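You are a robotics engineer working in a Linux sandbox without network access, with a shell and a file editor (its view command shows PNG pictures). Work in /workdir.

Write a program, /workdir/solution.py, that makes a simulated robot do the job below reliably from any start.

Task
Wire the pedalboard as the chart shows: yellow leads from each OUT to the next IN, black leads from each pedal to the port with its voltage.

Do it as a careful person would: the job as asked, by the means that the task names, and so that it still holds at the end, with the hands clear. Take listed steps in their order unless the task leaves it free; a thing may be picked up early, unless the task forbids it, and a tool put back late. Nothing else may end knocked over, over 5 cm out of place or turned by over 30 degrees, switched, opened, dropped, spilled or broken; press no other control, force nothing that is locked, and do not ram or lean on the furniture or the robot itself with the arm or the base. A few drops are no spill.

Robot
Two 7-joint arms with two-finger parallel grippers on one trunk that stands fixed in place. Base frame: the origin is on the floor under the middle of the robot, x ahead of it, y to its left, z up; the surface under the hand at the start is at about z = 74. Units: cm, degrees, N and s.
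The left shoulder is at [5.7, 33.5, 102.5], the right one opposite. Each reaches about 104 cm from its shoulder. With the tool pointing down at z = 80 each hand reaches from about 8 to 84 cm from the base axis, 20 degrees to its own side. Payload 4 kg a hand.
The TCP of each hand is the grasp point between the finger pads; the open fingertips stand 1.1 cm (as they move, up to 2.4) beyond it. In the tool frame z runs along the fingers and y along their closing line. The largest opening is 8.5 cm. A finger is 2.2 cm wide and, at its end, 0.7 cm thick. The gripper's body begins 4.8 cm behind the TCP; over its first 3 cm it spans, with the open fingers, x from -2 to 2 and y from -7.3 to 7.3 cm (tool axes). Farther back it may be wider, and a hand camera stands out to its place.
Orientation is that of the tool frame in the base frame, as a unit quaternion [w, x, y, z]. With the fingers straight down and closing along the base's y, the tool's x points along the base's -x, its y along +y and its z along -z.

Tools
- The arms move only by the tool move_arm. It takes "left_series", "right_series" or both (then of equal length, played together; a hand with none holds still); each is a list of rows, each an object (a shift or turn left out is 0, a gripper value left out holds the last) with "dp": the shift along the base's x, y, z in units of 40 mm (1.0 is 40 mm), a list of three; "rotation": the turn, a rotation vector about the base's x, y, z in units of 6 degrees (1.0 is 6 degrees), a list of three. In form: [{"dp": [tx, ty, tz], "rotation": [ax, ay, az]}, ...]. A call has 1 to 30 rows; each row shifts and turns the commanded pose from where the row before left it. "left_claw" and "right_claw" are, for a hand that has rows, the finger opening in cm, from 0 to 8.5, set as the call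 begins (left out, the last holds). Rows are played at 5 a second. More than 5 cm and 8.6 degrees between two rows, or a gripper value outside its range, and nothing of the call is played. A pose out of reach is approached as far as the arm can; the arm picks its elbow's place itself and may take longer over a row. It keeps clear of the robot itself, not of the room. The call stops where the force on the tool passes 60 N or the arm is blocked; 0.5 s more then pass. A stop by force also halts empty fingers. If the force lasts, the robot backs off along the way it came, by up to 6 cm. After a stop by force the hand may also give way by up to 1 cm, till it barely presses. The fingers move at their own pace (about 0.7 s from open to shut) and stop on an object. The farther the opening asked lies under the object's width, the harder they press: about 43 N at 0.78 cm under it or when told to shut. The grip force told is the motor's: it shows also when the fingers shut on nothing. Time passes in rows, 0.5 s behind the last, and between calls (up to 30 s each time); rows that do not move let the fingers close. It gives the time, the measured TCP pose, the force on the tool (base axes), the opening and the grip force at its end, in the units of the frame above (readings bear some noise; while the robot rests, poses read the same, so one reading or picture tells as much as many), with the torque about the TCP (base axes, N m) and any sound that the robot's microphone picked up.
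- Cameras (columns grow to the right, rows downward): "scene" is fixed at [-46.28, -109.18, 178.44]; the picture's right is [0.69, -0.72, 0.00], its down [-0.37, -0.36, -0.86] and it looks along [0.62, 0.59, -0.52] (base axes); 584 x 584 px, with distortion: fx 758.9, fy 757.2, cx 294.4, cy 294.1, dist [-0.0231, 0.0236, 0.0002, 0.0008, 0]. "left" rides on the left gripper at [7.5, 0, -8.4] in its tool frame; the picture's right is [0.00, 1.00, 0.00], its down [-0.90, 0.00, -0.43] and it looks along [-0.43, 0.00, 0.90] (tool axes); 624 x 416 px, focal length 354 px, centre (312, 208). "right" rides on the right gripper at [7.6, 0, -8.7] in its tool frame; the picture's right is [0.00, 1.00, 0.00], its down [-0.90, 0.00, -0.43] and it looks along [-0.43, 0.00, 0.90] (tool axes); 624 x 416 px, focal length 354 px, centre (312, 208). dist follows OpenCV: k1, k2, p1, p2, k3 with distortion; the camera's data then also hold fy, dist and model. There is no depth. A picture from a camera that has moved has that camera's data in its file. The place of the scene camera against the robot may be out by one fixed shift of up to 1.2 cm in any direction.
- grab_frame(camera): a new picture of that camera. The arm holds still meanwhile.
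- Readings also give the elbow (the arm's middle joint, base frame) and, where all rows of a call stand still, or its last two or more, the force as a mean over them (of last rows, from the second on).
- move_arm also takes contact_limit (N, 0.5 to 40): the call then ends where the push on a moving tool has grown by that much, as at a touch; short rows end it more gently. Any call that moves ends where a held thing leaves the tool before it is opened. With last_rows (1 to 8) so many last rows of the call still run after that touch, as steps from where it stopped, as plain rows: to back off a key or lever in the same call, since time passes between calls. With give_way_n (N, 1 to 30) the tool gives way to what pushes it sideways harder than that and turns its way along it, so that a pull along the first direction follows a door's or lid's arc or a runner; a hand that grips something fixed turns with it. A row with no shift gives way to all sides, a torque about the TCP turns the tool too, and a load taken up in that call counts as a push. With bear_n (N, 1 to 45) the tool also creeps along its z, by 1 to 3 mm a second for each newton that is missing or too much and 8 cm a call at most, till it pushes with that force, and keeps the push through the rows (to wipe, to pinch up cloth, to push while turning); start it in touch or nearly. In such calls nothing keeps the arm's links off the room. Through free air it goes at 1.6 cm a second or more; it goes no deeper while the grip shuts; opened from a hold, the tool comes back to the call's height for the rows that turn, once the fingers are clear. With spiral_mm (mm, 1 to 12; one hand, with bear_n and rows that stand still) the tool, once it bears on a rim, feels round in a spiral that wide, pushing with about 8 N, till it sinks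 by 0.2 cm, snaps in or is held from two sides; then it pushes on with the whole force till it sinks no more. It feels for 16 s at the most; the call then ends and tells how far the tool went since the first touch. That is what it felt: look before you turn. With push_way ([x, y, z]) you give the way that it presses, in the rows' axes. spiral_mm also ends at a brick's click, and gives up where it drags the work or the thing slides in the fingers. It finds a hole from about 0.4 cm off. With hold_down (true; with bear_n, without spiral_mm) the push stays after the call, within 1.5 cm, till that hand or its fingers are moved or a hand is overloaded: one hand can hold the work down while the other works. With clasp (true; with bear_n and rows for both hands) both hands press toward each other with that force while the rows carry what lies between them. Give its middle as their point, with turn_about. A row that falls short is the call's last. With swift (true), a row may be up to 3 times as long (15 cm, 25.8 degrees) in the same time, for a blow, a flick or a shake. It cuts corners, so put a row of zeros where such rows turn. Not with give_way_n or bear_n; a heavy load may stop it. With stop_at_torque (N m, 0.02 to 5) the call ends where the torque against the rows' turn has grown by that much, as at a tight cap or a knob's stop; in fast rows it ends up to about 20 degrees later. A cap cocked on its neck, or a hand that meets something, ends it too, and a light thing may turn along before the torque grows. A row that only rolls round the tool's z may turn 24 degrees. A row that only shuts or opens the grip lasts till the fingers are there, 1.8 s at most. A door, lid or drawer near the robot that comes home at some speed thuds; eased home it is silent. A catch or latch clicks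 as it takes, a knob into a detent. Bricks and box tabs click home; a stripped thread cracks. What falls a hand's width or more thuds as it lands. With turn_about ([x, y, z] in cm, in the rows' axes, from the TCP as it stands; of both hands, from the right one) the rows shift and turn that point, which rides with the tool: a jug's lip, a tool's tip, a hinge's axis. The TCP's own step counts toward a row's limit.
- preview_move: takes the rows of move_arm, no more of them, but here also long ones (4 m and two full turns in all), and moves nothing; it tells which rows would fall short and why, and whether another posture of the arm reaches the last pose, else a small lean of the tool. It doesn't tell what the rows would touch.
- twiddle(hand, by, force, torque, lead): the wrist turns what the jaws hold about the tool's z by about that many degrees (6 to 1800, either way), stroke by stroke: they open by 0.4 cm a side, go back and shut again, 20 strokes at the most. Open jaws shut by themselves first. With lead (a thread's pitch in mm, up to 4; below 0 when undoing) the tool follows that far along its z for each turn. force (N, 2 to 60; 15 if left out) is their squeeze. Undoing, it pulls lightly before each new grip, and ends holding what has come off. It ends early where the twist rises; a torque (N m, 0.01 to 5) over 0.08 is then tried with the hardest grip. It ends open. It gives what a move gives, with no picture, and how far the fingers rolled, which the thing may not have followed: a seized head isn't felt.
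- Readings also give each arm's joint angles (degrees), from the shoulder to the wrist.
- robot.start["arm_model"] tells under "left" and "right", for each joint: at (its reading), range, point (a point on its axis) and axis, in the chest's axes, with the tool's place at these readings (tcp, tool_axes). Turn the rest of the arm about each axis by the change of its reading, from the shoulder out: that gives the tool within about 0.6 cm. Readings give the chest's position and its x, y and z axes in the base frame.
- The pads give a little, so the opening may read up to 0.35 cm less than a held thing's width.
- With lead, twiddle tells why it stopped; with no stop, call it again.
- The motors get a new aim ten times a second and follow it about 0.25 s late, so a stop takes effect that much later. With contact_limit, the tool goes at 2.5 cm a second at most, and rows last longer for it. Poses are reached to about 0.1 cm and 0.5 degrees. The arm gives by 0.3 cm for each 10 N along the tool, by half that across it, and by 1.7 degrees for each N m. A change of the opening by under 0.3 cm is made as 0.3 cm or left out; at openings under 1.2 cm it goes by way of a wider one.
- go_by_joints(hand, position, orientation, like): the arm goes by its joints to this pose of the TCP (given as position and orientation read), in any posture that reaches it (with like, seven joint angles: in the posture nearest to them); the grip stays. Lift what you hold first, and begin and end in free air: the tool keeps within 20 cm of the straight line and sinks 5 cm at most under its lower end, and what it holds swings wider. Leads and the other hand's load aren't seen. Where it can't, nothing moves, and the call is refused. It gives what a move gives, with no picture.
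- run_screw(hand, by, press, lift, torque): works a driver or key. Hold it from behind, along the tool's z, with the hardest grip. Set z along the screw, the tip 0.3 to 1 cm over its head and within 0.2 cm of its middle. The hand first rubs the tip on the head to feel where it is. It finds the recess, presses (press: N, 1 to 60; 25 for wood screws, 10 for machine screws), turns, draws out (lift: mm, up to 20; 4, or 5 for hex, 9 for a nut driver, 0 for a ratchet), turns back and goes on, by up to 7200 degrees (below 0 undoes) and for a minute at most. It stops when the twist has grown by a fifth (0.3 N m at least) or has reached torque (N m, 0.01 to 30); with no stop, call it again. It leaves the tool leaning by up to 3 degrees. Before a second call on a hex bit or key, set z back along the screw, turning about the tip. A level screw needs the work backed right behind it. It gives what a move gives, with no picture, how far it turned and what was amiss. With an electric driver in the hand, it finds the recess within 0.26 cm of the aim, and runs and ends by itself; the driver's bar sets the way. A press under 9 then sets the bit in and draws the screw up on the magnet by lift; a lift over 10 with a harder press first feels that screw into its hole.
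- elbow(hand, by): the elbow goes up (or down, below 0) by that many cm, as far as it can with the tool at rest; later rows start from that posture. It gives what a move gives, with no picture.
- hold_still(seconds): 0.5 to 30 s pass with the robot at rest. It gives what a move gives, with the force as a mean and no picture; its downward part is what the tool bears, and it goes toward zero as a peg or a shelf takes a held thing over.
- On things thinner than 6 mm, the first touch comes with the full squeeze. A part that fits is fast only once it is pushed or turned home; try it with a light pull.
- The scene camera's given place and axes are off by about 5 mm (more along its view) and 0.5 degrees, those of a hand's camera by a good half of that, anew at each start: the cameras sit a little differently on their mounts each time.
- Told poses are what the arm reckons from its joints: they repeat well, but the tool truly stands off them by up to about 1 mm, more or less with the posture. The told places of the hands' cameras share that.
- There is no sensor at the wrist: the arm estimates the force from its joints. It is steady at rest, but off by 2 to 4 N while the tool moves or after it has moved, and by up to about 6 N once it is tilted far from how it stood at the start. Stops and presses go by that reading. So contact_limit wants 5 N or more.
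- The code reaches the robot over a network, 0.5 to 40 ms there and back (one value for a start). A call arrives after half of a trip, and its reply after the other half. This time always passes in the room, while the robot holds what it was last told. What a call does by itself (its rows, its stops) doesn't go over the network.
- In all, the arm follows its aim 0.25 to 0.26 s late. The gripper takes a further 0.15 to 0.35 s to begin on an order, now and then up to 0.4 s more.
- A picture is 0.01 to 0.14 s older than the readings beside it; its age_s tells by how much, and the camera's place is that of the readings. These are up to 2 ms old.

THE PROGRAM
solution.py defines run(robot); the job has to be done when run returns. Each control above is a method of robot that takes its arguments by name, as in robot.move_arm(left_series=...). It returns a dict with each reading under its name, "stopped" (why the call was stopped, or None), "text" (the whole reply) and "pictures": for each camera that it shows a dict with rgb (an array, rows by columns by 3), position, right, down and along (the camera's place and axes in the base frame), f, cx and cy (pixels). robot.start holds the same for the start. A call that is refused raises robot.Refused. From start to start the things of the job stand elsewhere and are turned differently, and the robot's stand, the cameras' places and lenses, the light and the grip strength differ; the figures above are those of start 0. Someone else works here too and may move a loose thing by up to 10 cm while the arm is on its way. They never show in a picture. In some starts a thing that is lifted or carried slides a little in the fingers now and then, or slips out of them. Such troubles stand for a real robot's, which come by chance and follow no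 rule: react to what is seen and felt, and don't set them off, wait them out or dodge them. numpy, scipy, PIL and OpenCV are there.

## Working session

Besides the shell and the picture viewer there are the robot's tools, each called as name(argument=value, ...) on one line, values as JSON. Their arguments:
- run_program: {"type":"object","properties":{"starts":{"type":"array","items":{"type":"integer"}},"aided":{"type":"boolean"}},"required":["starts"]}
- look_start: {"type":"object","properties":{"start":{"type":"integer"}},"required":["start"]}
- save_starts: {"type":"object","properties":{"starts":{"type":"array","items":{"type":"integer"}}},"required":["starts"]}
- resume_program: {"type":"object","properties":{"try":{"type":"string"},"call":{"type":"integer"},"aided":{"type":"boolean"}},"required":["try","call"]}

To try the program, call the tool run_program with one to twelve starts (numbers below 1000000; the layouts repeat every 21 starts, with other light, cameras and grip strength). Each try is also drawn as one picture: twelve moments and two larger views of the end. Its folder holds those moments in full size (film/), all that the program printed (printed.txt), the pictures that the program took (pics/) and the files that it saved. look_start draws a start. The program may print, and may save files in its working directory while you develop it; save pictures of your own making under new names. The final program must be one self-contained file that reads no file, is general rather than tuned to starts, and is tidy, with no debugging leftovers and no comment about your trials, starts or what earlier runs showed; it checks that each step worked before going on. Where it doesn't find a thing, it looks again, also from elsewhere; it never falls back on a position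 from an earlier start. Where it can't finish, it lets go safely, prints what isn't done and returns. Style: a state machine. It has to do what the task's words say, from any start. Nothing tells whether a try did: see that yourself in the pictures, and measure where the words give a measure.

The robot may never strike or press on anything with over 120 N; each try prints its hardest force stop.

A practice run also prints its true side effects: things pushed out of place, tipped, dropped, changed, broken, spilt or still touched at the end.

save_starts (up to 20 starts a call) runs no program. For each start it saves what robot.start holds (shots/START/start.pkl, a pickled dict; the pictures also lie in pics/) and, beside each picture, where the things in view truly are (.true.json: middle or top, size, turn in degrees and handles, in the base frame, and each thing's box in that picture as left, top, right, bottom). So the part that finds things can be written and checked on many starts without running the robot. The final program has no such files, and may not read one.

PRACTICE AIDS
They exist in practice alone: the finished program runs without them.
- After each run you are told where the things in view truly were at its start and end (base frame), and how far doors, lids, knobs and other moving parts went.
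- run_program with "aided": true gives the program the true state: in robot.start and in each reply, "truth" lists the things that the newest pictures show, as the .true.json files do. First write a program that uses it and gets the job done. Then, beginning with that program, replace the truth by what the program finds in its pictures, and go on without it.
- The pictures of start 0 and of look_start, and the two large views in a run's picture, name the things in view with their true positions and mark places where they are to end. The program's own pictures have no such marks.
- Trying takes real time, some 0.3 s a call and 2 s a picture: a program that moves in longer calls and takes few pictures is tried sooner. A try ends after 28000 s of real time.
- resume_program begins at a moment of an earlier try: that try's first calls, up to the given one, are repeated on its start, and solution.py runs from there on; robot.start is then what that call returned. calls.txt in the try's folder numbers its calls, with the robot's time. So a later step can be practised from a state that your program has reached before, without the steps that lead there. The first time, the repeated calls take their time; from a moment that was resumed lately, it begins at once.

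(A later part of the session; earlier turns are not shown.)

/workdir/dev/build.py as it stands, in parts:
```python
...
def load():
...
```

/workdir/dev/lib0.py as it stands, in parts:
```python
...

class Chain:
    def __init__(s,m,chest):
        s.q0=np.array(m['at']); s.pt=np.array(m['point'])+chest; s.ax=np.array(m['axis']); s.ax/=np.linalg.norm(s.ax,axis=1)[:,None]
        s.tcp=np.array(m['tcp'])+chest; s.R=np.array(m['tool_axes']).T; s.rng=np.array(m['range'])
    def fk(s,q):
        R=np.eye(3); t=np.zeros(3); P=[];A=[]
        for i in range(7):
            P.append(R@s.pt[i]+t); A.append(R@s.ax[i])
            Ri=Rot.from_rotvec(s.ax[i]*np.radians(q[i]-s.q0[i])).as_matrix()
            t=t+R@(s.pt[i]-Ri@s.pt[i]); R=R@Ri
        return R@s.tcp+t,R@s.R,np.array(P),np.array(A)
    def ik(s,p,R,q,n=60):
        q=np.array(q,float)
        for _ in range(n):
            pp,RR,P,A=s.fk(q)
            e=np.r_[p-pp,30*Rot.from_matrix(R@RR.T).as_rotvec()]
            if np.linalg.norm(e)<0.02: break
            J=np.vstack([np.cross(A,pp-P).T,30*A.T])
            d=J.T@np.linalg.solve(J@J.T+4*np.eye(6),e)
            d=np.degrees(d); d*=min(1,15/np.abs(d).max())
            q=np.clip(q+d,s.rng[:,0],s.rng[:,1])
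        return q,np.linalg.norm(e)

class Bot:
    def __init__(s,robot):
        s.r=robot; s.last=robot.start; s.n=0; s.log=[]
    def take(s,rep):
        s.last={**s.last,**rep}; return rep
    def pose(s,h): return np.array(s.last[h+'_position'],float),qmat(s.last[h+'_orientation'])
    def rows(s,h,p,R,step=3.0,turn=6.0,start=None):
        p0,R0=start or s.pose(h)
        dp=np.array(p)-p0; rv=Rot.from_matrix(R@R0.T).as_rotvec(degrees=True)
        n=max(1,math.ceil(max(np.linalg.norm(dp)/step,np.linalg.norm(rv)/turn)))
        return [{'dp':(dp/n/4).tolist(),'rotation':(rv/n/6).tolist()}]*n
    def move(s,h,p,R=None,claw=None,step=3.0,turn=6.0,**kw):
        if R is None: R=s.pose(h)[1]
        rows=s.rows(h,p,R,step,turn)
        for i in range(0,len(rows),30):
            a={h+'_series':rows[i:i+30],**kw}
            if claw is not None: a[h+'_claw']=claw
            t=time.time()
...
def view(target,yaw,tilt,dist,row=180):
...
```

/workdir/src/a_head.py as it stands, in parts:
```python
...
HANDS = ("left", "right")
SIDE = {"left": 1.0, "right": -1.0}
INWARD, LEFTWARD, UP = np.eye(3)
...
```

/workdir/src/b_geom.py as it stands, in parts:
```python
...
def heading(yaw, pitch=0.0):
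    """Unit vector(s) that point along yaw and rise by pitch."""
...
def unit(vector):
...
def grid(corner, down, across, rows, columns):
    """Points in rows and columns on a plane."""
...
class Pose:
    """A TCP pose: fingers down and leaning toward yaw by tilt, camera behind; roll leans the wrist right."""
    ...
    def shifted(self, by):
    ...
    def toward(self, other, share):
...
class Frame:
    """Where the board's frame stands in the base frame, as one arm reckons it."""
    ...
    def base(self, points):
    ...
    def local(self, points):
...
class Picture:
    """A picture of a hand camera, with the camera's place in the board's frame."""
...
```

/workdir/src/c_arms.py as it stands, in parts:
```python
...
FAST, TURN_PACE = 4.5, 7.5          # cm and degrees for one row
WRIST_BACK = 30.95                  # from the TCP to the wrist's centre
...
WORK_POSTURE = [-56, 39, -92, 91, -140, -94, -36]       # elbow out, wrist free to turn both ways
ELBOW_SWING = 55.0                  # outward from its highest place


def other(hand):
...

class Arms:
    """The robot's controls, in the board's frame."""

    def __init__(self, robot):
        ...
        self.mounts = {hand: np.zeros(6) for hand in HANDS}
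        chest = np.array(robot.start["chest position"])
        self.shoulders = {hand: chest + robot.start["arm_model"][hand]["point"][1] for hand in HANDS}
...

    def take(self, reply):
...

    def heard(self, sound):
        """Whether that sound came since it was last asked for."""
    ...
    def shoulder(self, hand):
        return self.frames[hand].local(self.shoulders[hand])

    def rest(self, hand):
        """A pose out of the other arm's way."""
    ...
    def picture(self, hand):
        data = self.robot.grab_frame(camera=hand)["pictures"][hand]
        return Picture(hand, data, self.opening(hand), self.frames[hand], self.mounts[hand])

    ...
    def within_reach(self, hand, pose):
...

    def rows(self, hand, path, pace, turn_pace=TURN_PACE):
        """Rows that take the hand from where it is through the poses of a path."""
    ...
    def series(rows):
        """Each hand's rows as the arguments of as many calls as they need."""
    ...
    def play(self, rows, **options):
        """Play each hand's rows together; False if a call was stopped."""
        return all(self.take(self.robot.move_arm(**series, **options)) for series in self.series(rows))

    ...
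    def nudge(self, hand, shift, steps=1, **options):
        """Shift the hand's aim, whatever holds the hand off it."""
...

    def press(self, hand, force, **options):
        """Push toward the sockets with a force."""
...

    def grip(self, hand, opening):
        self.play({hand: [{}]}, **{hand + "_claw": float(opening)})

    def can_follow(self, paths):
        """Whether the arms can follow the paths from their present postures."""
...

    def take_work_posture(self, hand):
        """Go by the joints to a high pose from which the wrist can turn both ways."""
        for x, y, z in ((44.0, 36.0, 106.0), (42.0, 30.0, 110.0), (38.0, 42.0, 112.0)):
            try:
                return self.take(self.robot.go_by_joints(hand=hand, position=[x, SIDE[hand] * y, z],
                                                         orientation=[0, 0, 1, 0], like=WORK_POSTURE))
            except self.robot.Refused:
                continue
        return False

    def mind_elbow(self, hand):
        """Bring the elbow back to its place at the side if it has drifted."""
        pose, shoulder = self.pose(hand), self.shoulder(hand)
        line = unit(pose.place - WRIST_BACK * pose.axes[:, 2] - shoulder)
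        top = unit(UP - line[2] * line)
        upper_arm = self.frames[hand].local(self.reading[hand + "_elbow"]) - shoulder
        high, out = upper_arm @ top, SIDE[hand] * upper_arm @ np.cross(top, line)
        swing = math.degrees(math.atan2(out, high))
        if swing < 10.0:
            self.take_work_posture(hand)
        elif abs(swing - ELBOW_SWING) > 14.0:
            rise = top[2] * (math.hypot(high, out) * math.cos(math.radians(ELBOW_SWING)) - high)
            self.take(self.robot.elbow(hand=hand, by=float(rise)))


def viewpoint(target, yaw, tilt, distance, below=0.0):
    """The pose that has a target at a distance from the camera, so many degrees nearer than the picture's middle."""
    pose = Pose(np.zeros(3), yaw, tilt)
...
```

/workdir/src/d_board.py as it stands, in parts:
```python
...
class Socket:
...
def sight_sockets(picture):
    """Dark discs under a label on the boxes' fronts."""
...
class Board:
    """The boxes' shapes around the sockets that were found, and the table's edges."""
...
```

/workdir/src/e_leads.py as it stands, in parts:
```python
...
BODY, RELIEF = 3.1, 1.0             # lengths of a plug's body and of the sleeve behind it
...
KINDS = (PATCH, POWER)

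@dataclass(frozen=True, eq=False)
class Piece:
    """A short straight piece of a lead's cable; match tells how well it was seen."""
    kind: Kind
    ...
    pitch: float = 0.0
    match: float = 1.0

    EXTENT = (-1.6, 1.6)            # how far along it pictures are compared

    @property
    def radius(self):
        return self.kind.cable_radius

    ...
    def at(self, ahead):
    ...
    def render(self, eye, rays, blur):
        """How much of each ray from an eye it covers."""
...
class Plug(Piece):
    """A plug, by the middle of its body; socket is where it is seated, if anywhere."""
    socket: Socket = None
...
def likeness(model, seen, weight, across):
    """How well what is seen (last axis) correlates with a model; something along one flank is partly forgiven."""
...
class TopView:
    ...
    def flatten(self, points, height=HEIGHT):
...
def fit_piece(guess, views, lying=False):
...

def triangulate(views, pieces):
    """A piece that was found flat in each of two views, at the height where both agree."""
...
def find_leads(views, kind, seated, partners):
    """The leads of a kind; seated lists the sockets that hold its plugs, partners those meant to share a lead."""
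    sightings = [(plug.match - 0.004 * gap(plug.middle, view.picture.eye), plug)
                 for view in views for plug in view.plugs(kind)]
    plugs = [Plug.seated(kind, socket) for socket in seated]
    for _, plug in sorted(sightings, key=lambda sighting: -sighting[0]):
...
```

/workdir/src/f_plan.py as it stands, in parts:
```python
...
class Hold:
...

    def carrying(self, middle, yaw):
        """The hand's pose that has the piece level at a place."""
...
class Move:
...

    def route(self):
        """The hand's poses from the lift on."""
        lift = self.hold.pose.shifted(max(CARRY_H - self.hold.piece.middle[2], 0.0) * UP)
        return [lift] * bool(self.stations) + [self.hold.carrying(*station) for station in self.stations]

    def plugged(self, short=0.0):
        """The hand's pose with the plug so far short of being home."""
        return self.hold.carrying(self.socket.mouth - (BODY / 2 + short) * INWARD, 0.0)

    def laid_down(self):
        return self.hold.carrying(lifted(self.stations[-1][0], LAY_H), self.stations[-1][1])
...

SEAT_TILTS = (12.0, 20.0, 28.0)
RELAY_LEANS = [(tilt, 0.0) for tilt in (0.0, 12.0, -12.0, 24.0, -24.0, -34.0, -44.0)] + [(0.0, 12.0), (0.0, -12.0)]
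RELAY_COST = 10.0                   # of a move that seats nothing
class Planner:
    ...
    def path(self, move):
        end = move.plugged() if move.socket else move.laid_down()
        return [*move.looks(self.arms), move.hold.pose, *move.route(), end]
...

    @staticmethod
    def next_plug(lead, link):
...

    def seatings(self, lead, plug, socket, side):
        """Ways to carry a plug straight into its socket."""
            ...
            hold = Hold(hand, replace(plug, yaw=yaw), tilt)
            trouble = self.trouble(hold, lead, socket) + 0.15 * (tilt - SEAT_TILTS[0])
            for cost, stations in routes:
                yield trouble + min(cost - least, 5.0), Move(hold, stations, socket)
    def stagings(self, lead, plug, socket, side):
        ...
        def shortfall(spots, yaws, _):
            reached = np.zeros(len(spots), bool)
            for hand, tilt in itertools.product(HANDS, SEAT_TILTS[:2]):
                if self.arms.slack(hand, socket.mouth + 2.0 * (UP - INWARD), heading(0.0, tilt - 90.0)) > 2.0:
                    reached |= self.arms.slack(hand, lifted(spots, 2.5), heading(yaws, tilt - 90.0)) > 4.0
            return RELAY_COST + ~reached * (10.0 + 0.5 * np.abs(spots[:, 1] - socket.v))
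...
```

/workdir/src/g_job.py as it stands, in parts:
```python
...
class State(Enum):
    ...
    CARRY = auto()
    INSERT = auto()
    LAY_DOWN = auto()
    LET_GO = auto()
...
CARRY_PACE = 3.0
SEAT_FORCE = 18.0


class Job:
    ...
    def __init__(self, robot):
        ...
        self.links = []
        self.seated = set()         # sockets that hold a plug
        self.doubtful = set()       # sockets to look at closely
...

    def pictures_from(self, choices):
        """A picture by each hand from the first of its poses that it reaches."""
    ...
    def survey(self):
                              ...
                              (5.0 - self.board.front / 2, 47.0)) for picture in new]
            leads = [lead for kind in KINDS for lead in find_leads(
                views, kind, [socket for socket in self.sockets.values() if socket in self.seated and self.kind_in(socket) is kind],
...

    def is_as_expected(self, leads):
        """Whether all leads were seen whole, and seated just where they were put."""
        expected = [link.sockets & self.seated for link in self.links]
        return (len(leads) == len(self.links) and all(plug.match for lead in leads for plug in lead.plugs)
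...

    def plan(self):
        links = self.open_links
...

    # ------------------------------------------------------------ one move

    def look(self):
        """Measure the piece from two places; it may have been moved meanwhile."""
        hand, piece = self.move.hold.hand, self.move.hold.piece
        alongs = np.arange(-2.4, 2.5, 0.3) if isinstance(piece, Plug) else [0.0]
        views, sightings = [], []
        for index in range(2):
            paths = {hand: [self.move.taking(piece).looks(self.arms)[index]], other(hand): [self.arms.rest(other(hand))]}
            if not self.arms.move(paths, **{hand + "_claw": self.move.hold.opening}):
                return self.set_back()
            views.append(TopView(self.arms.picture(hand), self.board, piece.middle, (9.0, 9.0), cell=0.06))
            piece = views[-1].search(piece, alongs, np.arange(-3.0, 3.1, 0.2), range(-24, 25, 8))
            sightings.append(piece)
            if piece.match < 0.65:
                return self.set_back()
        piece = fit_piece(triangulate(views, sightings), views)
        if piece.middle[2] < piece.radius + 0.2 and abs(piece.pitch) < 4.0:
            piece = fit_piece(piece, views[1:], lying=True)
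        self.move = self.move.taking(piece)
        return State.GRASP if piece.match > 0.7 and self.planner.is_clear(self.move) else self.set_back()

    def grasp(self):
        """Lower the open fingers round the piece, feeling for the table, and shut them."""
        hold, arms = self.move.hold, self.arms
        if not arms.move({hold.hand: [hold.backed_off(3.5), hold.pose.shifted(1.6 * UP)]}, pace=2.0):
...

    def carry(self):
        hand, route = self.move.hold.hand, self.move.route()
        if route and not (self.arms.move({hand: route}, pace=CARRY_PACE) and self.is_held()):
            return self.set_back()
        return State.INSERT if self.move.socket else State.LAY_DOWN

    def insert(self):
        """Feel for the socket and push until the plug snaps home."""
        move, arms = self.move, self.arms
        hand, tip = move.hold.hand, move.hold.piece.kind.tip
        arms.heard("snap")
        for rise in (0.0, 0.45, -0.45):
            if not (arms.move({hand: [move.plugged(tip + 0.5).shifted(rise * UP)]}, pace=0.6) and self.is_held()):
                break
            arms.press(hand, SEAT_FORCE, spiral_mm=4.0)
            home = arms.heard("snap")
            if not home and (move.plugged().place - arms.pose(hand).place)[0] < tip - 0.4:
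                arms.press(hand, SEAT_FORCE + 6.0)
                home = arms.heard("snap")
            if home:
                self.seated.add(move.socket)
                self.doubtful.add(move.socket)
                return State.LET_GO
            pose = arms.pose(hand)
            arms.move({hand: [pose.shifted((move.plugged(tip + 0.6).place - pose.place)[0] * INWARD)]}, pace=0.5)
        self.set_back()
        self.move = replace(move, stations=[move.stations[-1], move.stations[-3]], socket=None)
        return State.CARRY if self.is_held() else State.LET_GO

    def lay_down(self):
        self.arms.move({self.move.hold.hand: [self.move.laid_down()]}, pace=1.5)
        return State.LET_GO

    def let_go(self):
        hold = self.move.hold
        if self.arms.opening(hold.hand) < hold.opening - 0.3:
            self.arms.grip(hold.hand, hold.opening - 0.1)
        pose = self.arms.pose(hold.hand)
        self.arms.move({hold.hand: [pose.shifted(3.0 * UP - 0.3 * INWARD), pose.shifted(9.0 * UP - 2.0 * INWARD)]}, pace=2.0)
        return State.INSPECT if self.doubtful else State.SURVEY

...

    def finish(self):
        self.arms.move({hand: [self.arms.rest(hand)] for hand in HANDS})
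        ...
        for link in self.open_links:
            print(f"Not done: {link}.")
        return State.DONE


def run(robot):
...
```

View /workdir/tmp/v.png

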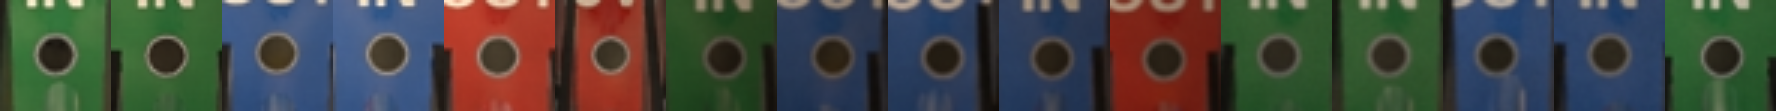

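```bash
cd /workdir && cp -r src tmp/src_v1 && python3 - <<'E'
import re
def sub(path, old, new, count=1):
    s=open(path).read(); assert s.count(old)>=1, (path, old[:60]); open(path,'w').write(s.replace(old,new,count))
def between(path, a, b, new):
    s=open(path).read(); i=s.index(a); j=s.index(b,i) if b else len(s); open(path,'w').write(s[:i]+new+s[j:])

# ---- arms
A='src/c_arms.py'
sub(A,'''ELBOW_SWING = 55.0                  # outward from its highest place
''','')
sub(A,'''class Arms:
''','''class Chain:
    """A model of one arm's joints; like the robot, it follows a path with the least joint motion."""

    def __init__(self, model, chest):
        self.zero, self.limits = np.array(model["at"]), np.array(model["range"])
        self.points, self.axes = np.array(model["point"]) + chest, unit(np.array(model["axis"]))
        self.tcp, self.tool_axes = np.array(model["tcp"]) + chest, np.array(model["tool_axes"]).T

    def tool(self, joints):
        """The TCP's place and axes in the base frame, and how each joint shifts and turns it."""
        turn, shift, points, axes = np.eye(3), np.zeros(3), [], []
        bends = Rotation.from_rotvec(self.axes * (joints - self.zero)[:, None], degrees=True).as_matrix()
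        for point, axis, bend in zip(self.points, self.axes, bends):
            points.append(turn @ point + shift)
            axes.append(turn @ axis)
            shift, turn = shift + turn @ (point - bend @ point), turn @ bend
        place = turn @ self.tcp + shift
        return place, turn @ self.tool_axes, np.hstack([np.cross(axes, place - points), WRIST_BACK * np.array(axes)]).T

    def solve(self, joints, place, axes):
        """The posture nearest to the given one that has the tool at a pose close by."""
        for _ in range(3):
            now, now_axes, effect = self.tool(joints)
            error = np.append(place - now, WRIST_BACK * Rotation.from_matrix(axes @ now_axes.T).as_rotvec())
            joints = joints + np.degrees(effect.T @ np.linalg.solve(effect @ effect.T + 4 * np.eye(6), error))
        return joints

    def swings(self, joints):
        """The posture, and others with the elbow swung either way while the tool stays."""
        place, axes, _ = self.tool(joints)
        yield joints
        for sign in (1.0, -1.0):
            swung, way = joints, sign * np.linalg.svd(self.tool(joints)[2])[2][-1]
            for _ in range(6):
                free = np.linalg.svd(self.tool(swung)[2])[2][-1]
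                way = free * np.sign(free @ way)
                swung = self.solve(swung + 22.0 * way, place, axes)
                yield swung

    def leeway(self, joints, poses):
        """How many degrees the arm keeps from its limits, its dead points and a low elbow along poses."""
        least = np.inf
        for place, axes in poses:
            joints = self.solve(joints, place, axes)
            to_limits = np.delete(np.abs(joints[:, None] - self.limits).min(1), 3)
            inside = np.delete((joints > self.limits[:, 0]) & (joints < self.limits[:, 1]), 3)
            least = min(least, np.where(inside, to_limits, -to_limits).min(),
                        abs(joints[1]), abs(joints[5]) + 4.0, 112.0 - abs(joints[1]))
        return least


class Arms:
''')
sub(A,'''            to_limits = np.delete(np.abs(joints[:, None] - self.limits).min(1), 3)
            inside = np.delete((joints > self.limits[:, 0]) & (joints < self.limits[:, 1]), 3)
            least = min(least, np.where(inside, to_limits, -to_limits).min(),
                        abs(joints[1]), abs(joints[5]) + 4.0, 112.0 - abs(joints[1]))
''','''            to_limits = np.delete(np.minimum(joints - self.limits[:, 0], self.limits[:, 1] - joints), 3)
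            least = min(least, to_limits.min(), abs(joints[1]), abs(joints[5]) + 4.0, 112.0 - abs(joints[1]))
''')
between(A,'        chest = np.array','    def heard','''        self.chains = {hand: Chain(robot.start["arm_model"][hand], robot.start["chest position"]) for hand in HANDS}
        self.sounds = []

    def call(self, control, **arguments):
        """Use one of the robot's controls and keep its readings; False if it was refused or stopped."""
        try:
            reply = getattr(self.robot, control)(**arguments)
        except self.robot.Refused:
            return False
        self.reading.update(reply)
        self.sounds += [line for line in reply["text"].splitlines() if line.startswith("heard")]
        return not reply.get("stopped")

''')
sub(A,'self.frames[hand].local(self.shoulders[hand])','self.frames[hand].local(self.chains[hand].points[1])')
sub(A,'''        data = self.robot.grab_frame(camera=hand)["pictures"][hand]
        return Picture(hand, data, self.opening(hand), self.frames[hand], self.mounts[hand])''','''        self.call("grab_frame", camera=hand)
        return Picture(hand, self.reading["pictures"][hand], self.opening(hand), self.frames[hand], self.mounts[hand])''')
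between(A,'    def rows(','    @staticmethod','''    def steps(self, hand, path, pace, turn_pace):
        """The hand's pose, then poses in even steps through those of a path."""
        poses = [self.pose(hand)]
        for goal in path:
            now = poses[-1]
            count = math.ceil(max(np.linalg.norm(goal.place - now.place) / pace,
                                  np.linalg.norm(goal.angles - now.angles) / turn_pace, 1e-3))
            poses += [now.toward(goal, (step + 1) / count) for step in range(count)]
        return poses

    def rows(self, hand, path, pace, turn_pace=TURN_PACE):
        """Rows that take the hand from where it is along a path."""
        axes, poses = self.frames[hand].axes, self.steps(hand, path, pace, turn_pace)
        return [{"dp": ((b.place - a.place) @ axes / 4).tolist(),
                 "rotation": (Rotation.from_matrix(b.axes @ a.axes.T).as_rotvec(degrees=True) @ axes / 6).tolist()}
                for a, b in zip(poses, poses[1:])]

''')
sub(A,'self.take(self.robot.move_arm(**series, **options))','self.call("move_arm", **series, **options)')
between(A,'    def press(','    def grip','''    def press(self, hand, force, path=(), **options):
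        """Push toward the sockets with a force, while the hand goes slowly along a path."""
        return self.play({hand: self.rows(hand, path, 1.0, 2.6) or [{}] * 3},
                         bear_n=force, push_way=self.frames[hand].axes[0].tolist(), **options)

''')
between(A,'    def can_follow','def viewpoint','''    def take_work_posture(self, hand):
        """Go by the joints to a high pose from which the wrist can turn both ways."""
        return any(self.call("go_by_joints", hand=hand, position=[x, SIDE[hand] * y, z], orientation=[0, 0, 1, 0],
                             like=WORK_POSTURE) for x, y, z in ((44.0, 36.0, 106.0), (42.0, 30.0, 110.0), (38.0, 42.0, 112.0)))

    def take_posture_for(self, hand, path):
        """Swing the elbow of a raised arm, if need be, so that it can follow a path; False if no posture can."""
        frame, chain, joints = self.frames[hand], self.chains[hand], np.array(self.reading[hand + "_joint angles"])
        poses = [(frame.base(pose.place), frame.axes.T @ pose.axes) for pose in self.steps(hand, path, 7.0, 20.0)]
        present = chain.leeway(joints, poses)
        if present > 12.0:
            return True
        leeway, best = max(((chain.leeway(swung, poses), swung) for swung in chain.swings(joints)), key=lambda pair: pair[0])
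        if leeway < max(present + 4.0, 3.0):
            return present > 3.0
        return self.call("go_by_joints", hand=hand, position=self.reading[hand + "_position"],
                         orientation=self.reading[hand + "_orientation"], like=best.tolist())

    def prepare(self, paths):
        """Get the raised arms ready for their paths; False if they can't follow them."""
        if not all(self.take_posture_for(hand, path) for hand, path in paths.items()):
            return False
        rows = {hand: self.rows(hand, path, pace=40.0, turn_pace=45.0) for hand, path in paths.items()}
        return self.call("preview_move", **self.series(rows)[0]) and "fall short" not in self.reading["text"]


''')

# ---- leads
L='src/e_leads.py'
sub(L,'''    """A short straight piece of a lead's cable; match tells how well it was seen."""''','''    """A short straight piece of a lead's cable; match tells how well it was seen."""''')
sub(L,'''    match: float = 1.0

    EXTENT = (-1.6''','''    match: float = 1.0
    socket: Socket = None           # the one that it is in

    EXTENT = (-1.6''')
between(L,'''    """A plug, by the middle''','''    @property
    def radius(self):
        return self.kind.radius''','''    """A plug, by the middle of its body."""

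    EXTENT = (-3.3, 2.7)

    @classmethod
    def seated(cls, kind, socket, short=0.0, yaw=0.0):
        """A plug in a socket, so far short of home; one that is barely in droops."""
        pitch = np.interp(short, [1.2, 1.6, 1.9], [0.0, 1.5, 5.0])
        return cls(kind, socket.mouth - (BODY / 2 + short) * heading(yaw, pitch), yaw, pitch, socket=socket)

''')
sub(L,'''def triangulate(''','''def plug_in(view, kind, socket):
    """How well a view shows a plug's rear end before a socket, and how far short of home that plug is."""
    points = grid(socket.mouth + 1.3 * LEFTWARD, -0.1 * INWARD, -0.1 * LEFTWARD, 80, 27)
    seen, shown = (view.read(image, view.flatten(points)) for image in (view.maps[kind], view.valid))
    points, seen = points[shown > 0.99], seen[shown > 0.99]
    rays, fits = unit(points - view.picture.eye), [(0.0, 0.0)]
    for short, yaw in itertools.product(np.arange(-0.3, kind.tip, 0.1), np.arange(-6.0, 6.1, 1.5)):
        plug = Plug.seated(kind, socket, short, yaw)
        near = np.abs(points[:, 0] - plug.at(-BODY / 2)[0]) < 1.5
        if near.sum() > 400:
            fits.append((likeness(plug.render(view.picture.eye, rays[near], 0.08), seen[near], np.ones(near.sum()),
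                                  points[near, 1] - socket.v), short))
    return max(fits)


def triangulate(''')
sub(L,'''    """The leads of a kind; seated lists the sockets that hold its plugs, partners those meant to share a lead."""''','''    """The leads of a kind; seated lists its plugs that are in sockets, partners the sockets meant to share a lead."""''')
sub(L,'plugs = [Plug.seated(kind, socket) for socket in seated]','plugs = list(seated)')

# ---- plan
P='src/f_plan.py'
between(P,'    def carrying(self','@dataclass(frozen=True, eq=False)\nclass Move','''    def riding(self, point, pose):
        """Where a point of the piece is with the hand at a pose."""
        return pose.place + pose.axes @ ((point - self.pose.place) @ self.pose.axes)

    def placing(self, point, place, lean):
        """The hand's pose, turned like lean, that has a point of the piece at a place."""
        return lean.shifted(place - self.riding(point, lean))

    def carrying(self, middle, yaw):
        """The hand's pose that has the piece level at a place."""
        return self.placing(self.piece.middle, middle, Pose(np.zeros(3), yaw + self.turn, self.tilt))


''')
between(P,'    def route(self)','    def laid_down','''    def route(self):
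        """The hand's poses from the lift on."""
        lift = self.hold.pose.shifted(max(CARRY_H - self.hold.piece.middle[2], 0.0) * UP)
        return [lift] * (not self.hold.piece.socket) + [self.hold.carrying(*station) for station in self.stations]

    def plugged(self, depth):
        """The hand's pose with the plug's tip so deep in the socket."""
        return self.hold.carrying(self.socket.mouth + (depth - self.hold.piece.kind.tip - BODY / 2) * INWARD, 0.0)

''')
sub(P,'''SEAT_TILTS = (12.0, 20.0, 28.0)
''','''SEAT_TILTS = {12.0: 0.0, 20.0: 1.5, 28.0: 6.0}          # with their costs: a leaning hand has a shallow bite
''')
sub(P,'end = move.plugged() if move.socket else move.laid_down()','end = move.plugged(move.hold.piece.kind.tip + 1.0) if move.socket else move.laid_down()')
sub(P,'''            trouble = self.trouble(hold, lead, socket) + 0.15 * (tilt - SEAT_TILTS[0])
''','''            trouble = self.trouble(hold, lead, socket) + self.strain(hand, tilt, socket)
''')
sub(P,'itertools.product(HANDS, SEAT_TILTS[:2])','itertools.product(HANDS, list(SEAT_TILTS)[:2])')
sub(P,'''                if self.arms.slack(hand, socket.mouth + 2.0 * (UP - INWARD), heading(0.0, tilt - 90.0)) > 2.0:
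''','''                if self.strain(hand, tilt, socket) < 4.0:
''')
sub(P,'''    def seatings(self''','''    def strain(self, hand, tilt, socket):
        """The cost of working at a socket with a hand at a tilt; the arm needs reach to spare for rocking a plug."""
        slack = self.arms.slack(hand, socket.mouth + 2.0 * (UP - INWARD), heading(0.0, tilt - 90.0))
        return SEAT_TILTS[tilt] + np.interp(slack, [1.5, 2.5, 4.5], [20.0, 3.0, 0.0])

    def in_socket(self, plug, pull_out):
        """Moves that push a plug home that is part way in, or else pull it out and lay it down."""
        stations = [(plug.at(-plug.kind.tip - 1.0), 0.0), (np.array([-10.0, plug.middle[1], CARRY_H]), 0.0)]
        return self.ranked([(self.strain(hand, tilt, plug.socket),
                             Move(Hold(hand, plug, tilt), *((stations,) if pull_out else ([], plug.socket))))
                            for hand, tilt in itertools.product(HANDS, SEAT_TILTS)], 6)

    def seatings(self''')

# ---- job
J='src/g_job.py'
sub(J,'''    INSERT = auto()
''','''    ENTER = auto()
    SEAT = auto()
''')
sub(J,'''SEAT_FORCE = 18.0
''','''ARM_GIVE = 0.055                    # cm for each N of push
HOME_STRETCH = 1.4                  # over this last part of its way a socket holds a plug straight
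HOME_WITHIN = 0.35
''')
between(J,'        self.seated = set()','    def pictures_from','''        self.plugged = {}           # for each socket with a plug in it, how far that is short of home
        self.doubtful = set()       # sockets to look at closely
        self.all_checked = False
        self.setbacks = []          # moves that failed
        self.pulled = []            # sockets whose plug was taken out again
        self.tried = []             # for each round of planning, the link that it served

    def run(self):
        state = State.POSTURE
        while state is not State.DONE:
            state = self.step(state)

    def step(self, state):
        return getattr(self, state.name.lower())()

    @property
    def open_links(self):
        return [link for link in self.links if any(self.plugged.get(socket) != 0.0 for socket in link.sockets)]

    def kind_in(self, socket):
        return next(link.kind for link in self.links if socket in link.sockets)

    def plug_in(self, socket):
        return Plug.seated(self.kind_in(socket), socket, self.plugged[socket])

''')
between(J,'            leads = [lead for kind','    def is_as_expected','''            seated = [self.plug_in(socket) for socket in self.plugged]
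            leads = [lead for kind in KINDS for lead in find_leads(
                views, kind, [plug for plug in seated if plug.kind is kind], [link.sockets for link in self.links])]
            self.planner = Planner(self.arms, self.board, leads, self.setbacks)
            if self.is_as_expected(leads):
                break
        return State.PLAN if views else State.FINISH

''')
sub(J,'link.sockets & self.seated for link','link.sockets & set(self.plugged) for link')
between(J,'    def plan(self)','    # ------------------------------------------------------------ one move','''    def crossed_links(self):
        """Links whose sockets were seen to hold plugs of two different leads."""
        whole = [lead for lead in self.planner.leads if all(plug.match for plug in lead.plugs)]
        return [link for link in self.links if sum(bool(lead.sockets & link.sockets) for lead in whole) == 2]

    def proposals(self):
        """Moves, the most urgent first: put right what is in the sockets, then bring on the open links."""
        for socket, short in self.plugged.items():
            if short:
                stuck = sum(move.hold.piece.socket == socket for move in self.setbacks) > 1 + 2 * self.pulled.count(socket)
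                yield from self.planner.in_socket(self.plug_in(socket), pull_out=stuck)
        for link in self.crossed_links():
            socket = [socket for socket in self.plugged if socket in link.sockets][-1]
            if self.pulled.count(socket) < 2:
                yield from self.planner.in_socket(self.plug_in(socket), pull_out=True)
        links = self.open_links
        for first, link in enumerate(links):
            yield from self.planner.moves(links[first:], tidy=self.tried.count(link) <= TIDY_BUDGET)

    def plan(self):
        """Take the first proposal that the arms can follow; when there is none, check every socket once more."""
        self.tried.append(next(iter(self.open_links), None))
        if len(self.tried) > MOVE_BUDGET:
            return State.FINISH
        for move in self.proposals():
            hand, idle = move.hold.hand, other(move.hold.hand)
            if self.arms.prepare({hand: self.planner.path(move), idle: [self.arms.rest(idle)]}):
                self.move, self.all_checked = move, False
                return State.LOOK
        if self.all_checked:
            return State.FINISH
        self.doubtful, self.all_checked = {socket for link in self.links for socket in link.sockets}, True
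        return State.INSPECT

''')
between(J,'    def look(self)','    def grasp','''    def look(self):
        """Measure a loose piece from two places; it may have been moved meanwhile."""
        hand, piece = self.move.hold.hand, self.move.hold.piece
        alongs = np.arange(-2.4, 2.5, 0.3) if isinstance(piece, Plug) else [0.0]
        views, sightings = [], []
        for index in range(2):
            paths = {hand: [self.move.taking(piece).looks(self.arms)[index]], other(hand): [self.arms.rest(other(hand))]}
            if not self.arms.move(paths, **{hand + "_claw": self.move.hold.opening}):
                return self.set_back()
            if not piece.socket:
                views.append(TopView(self.arms.picture(hand), self.board, piece.middle, (9.0, 9.0), cell=0.06))
                piece = views[-1].search(piece, alongs, np.arange(-3.0, 3.1, 0.2), range(-24, 25, 8))
                sightings.append(piece)
                if piece.match < 0.65:
                    return self.set_back()
        if views:
            piece = fit_piece(triangulate(views, sightings), views)
            if piece.middle[2] < piece.radius + 0.3 and abs(piece.pitch) < 8.0:
                piece = fit_piece(piece, views[1:], lying=True)
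        self.move = self.move.taking(piece)
        return State.GRASP if piece.match > 0.7 and self.planner.is_clear(self.move) else self.set_back()

''')
between(J,'    def carry(self)','    def lay_down','''    def carry(self):
        hand, piece = self.move.hold.hand, self.move.hold.piece
        if piece.socket and self.move.socket:
            return State.SEAT
        if piece.socket:
            self.pulled.append(piece.socket)
            self.doubtful.add(piece.socket)
        arrived = self.arms.move({hand: self.move.route()}, pace=1.0 if piece.socket else CARRY_PACE)
        if not self.is_held():
            return self.set_back()
        if not arrived:
            pose = self.arms.pose(hand)
            place = self.move.hold.riding(piece.middle, pose)
            return self.put_back(place + min(-9.0 - place[0], 0.0) * INWARD, pose.yaw - self.move.hold.turn)
        return State.ENTER if self.move.socket else State.LAY_DOWN

    def put_back(self, place, yaw):
        """Give the move up and take what is held to a place where it can be laid down."""
        self.set_back()
        self.move = Move(self.move.hold, [(place, yaw)])
        self.arms.move({self.move.hold.hand: [self.move.hold.carrying(place, yaw)]}, pace=2.0)
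        return State.LAY_DOWN

    def tip(self):
        """Where the held plug's tip is; its u is its depth in the socket."""
        return self.move.hold.riding(self.move.hold.piece.tip, self.arms.pose(self.move.hold.hand))

    def push(self, depth, force):
        """Push the plug to a depth against a force at most; False if that force stopped it."""
        way = depth + ARM_GIVE * force - self.tip()[0]
        return way < 0.0 or self.arms.nudge(self.move.hold.hand, way * INWARD, math.ceil(way / 0.3), contact_limit=force)

    def rock(self, sway, force):
        """Rock the plug about its tip while pushing, which frees one that is wedged."""
        hold, tip, pose = self.move.hold, self.tip(), self.arms.pose(self.move.hold.hand)
        leans = [replace(pose, yaw=pose.yaw + 1.5 * aside, tilt=pose.tilt + sway * up)
                 for aside, up in ((0, -1), (1, -0.5), (1, 0.5), (0, 1), (-1, 0.5), (-1, -0.5), (0, -1), (0, 0))]
        self.arms.press(hold.hand, force, [hold.placing(hold.piece.tip, tip, lean) for lean in leans])

    def enter(self):
        """Bring the plug's tip into the socket's mouth, feeling round for it if the tip meets the rim."""
        move, arms = self.move, self.arms
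        hand, depth = move.hold.hand, min(0.45, move.hold.piece.kind.tip - 0.8)
        self.doubtful.add(move.socket)
        arms.heard("snap")
        if arms.move({hand: [move.plugged(-0.6)]}, pace=0.6) and self.is_held():
            if self.push(depth, 7.0):
                return State.SEAT
            rim = self.tip()[0]
            arms.press(hand, 9.0, spiral_mm=4.5)
            if self.tip()[0] > min(rim + 0.15, 0.6):
                return State.SEAT
            arms.nudge(hand, -2.5 * INWARD, 4)
        return self.put_back(*move.stations[-3]) if self.is_held() else self.set_back()

    def seat(self):
        """Push until the plug snaps home: gently where it could wedge, and rocking it where it sticks."""
        socket, home = self.move.socket, self.move.hold.piece.kind.tip
        straight = home - HOME_STRETCH
        self.doubtful.add(socket)
        for sway in (0.0, 2.5, 4.5, 6.5):
            if sway:
                self.rock(*((sway, 11.0) if self.tip()[0] < straight else (2.5, 18.0)))
            if self.tip()[0] < straight:
                self.push(straight, 14.0)
            if self.tip()[0] > straight - 0.1:
                self.push(home, 22.0)
            if self.arms.heard("snap"):
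                self.plugged[socket] = 0.0
                return State.LET_GO
            if not self.is_held():
                break
        self.plugged[socket] = float(np.clip(home - self.tip()[0], HOME_WITHIN, home))
        return self.set_back()

''')
between(J,'        return State.INSPECT if self.doubtful','    def finish','''        if self.arms.heard("pop"):
            self.doubtful.update(self.plugged)
        return State.INSPECT if self.doubtful else State.SURVEY

    def inspect(self):
        """Look closely at a doubtful socket: is it empty, or how far is its plug in?"""
        socket = max(self.doubtful, key=lambda socket: socket.v)
        self.doubtful.remove(socket)
        hand = min(HANDS, key=lambda hand: self.planner.strain(hand, 20.0, socket)
                   + 0.02 * np.linalg.norm(self.arms.pose(hand).place - socket.mouth))
        for aside in (0.0, 6.0, -6.0):
            poses = [viewpoint(socket.mouth - 1.5 * INWARD, 0.0, tilt, 24.0, below=10.0).shifted(aside * LEFTWARD)
                     for tilt in (12.0, 20.0, 28.0, 36.0)]
            pose = next((pose for pose in poses if self.arms.within_reach(hand, pose)), poses[-1])
            self.arms.move({hand: [pose], other(hand): [self.arms.rest(other(hand))]})
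            picture = self.arms.picture(hand)
            match, short = plug_in(TopView(picture, self.board, socket.mouth - 4.0 * INWARD, (7.0, 9.0), cell=0.06),
                                   self.kind_in(socket), socket)
            if match > 0.85:
                self.plugged[socket] = short if short > HOME_WITHIN else 0.0
                break
            if match < 0.75 and any(abs(sighting.v - socket.v) < 0.4 for sighting in sight_sockets(picture)):
                self.plugged.pop(socket, None)
                break
        return State.INSPECT if self.doubtful else State.SURVEY

''')
sub(J,'''            print(f"Not done: {link}.")
''','''            print(f"Not done: {link}.")
        for link in self.crossed_links() if self.planner else []:
            print(f"Not done: {link}; these sockets hold different leads.")
''')
E
cat > tmp/t_insp.py <<'E'
import sys; sys.path.insert(0,'tmp')
from dat import *
import time
for run in sys.argv[1:]:
    D=pickle.load(open(f'runs/{run}/s000.pkl','rb')); K={k:S.Socket(k[0],l,v) for k,(l,v) in D['sockets'].items()}; B=S.Board(K); B.front,B.left,B.right=D['edges']
    for p in pics(run,'INSPECT'):
        F=S.Frame(*p.d['frame']); T=[F.local(c) for k,c,y,t in truth_plugs(p)]; ss=S.sight_sockets(p); out=[]
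        for k,s in K.items():
            if abs(s.v-p.eye[1])>7: continue
            kind=S.PATCH if k[1] in('IN','OUT') else S.POWER; t=time.time()
            m,d=S.plug_in(S.TopView(p,B,s.mouth-4*S.INWARD,(7,9),cell=0.06),kind,s)
            tr=[-(c[0]+(0.55 if kind is S.PATCH else 1.6)) for c in T if abs(c[1]-s.v)<.8 and c[2]>3.2 and c[0]>-4]
            out.append('%s%s m%.2f d%.1f %s%s'%(k[0][:2],k[1][:2],m,d,'T%.1f'%tr[0] if tr else '-',' hole'*any(abs(x.v-s.v)<.4 for x in ss)))
        print(run[-2:],' | '.join(out),'%.2fs'%(time.time()-t))
E
python3 tmp/t_insp.py 009_start4 009_start9 009_start6
```

```text
t4 grIN m0.98 d-0.2 T0.0 | grOU m0.04 d2.9 - hole | grpo m0.00 d0.8 - hole | gr12 m0.19 d-0.3 - hole 0.03s
t4 blIN m0.02 d0.2 - hole | blOU m0.98 d-0.2 T-0.1 | blpo m0.27 d-0.3 - hole | gr9V m0.21 d-0.3 - hole 0.03s
t4 reOU m0.04 d0.1 - hole | blIN m0.98 d-0.2 T-0.1 | blOU m0.98 d-0.2 T-0.1 | blpo m0.46 d-0.3 - hole 0.03s
t4 reIN m0.03 d-0.3 - hole | reOU m0.98 d-0.2 T-0.1 | repo m0.50 d-0.3 - hole | blIN m0.98 d-0.2 T-0.1 0.07s
t4 reIN m0.15 d1.7 - hole | reOU m0.98 d-0.2 T-0.1 | repo m0.91 d0.0 T-0.2 0.03s
t9 grIN m0.95 d-0.2 T-0.1 | grOU m0.00 d0.4 - hole | grpo m0.42 d0.8 - hole 0.03s
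t9 blIN m0.05 d1.2 - hole | blOU m0.99 d-0.2 T-0.0 | blpo m0.40 d-0.3 - hole | gr9V m0.22 d-0.3 - hole 0.03s
t9 reOU m0.05 d0.0 - hole | blIN m0.98 d-0.2 T0.0 | blOU m0.98 d-0.2 T-0.0 | blpo m0.55 d-0.3 - hole 0.03s
t6 grIN m0.98 d-0.3 T-0.0 | grOU m0.01 d1.9 - hole | grpo m0.11 d-0.3 - hole 0.03s
t6 blIN m0.04 d0.9 - hole | blOU m0.98 d-0.2 T-0.0 | blpo m0.50 d-0.3 - hole | gr9V m0.18 d-0.3 - hole 0.03s
t6 reOU m0.08 d-0.2 - hole | blIN m0.99 d-0.2 T-0.0 | blOU m0.99 d-0.2 T-0.0 | blpo m0.53 d-0.3 - hole 0.03s
```

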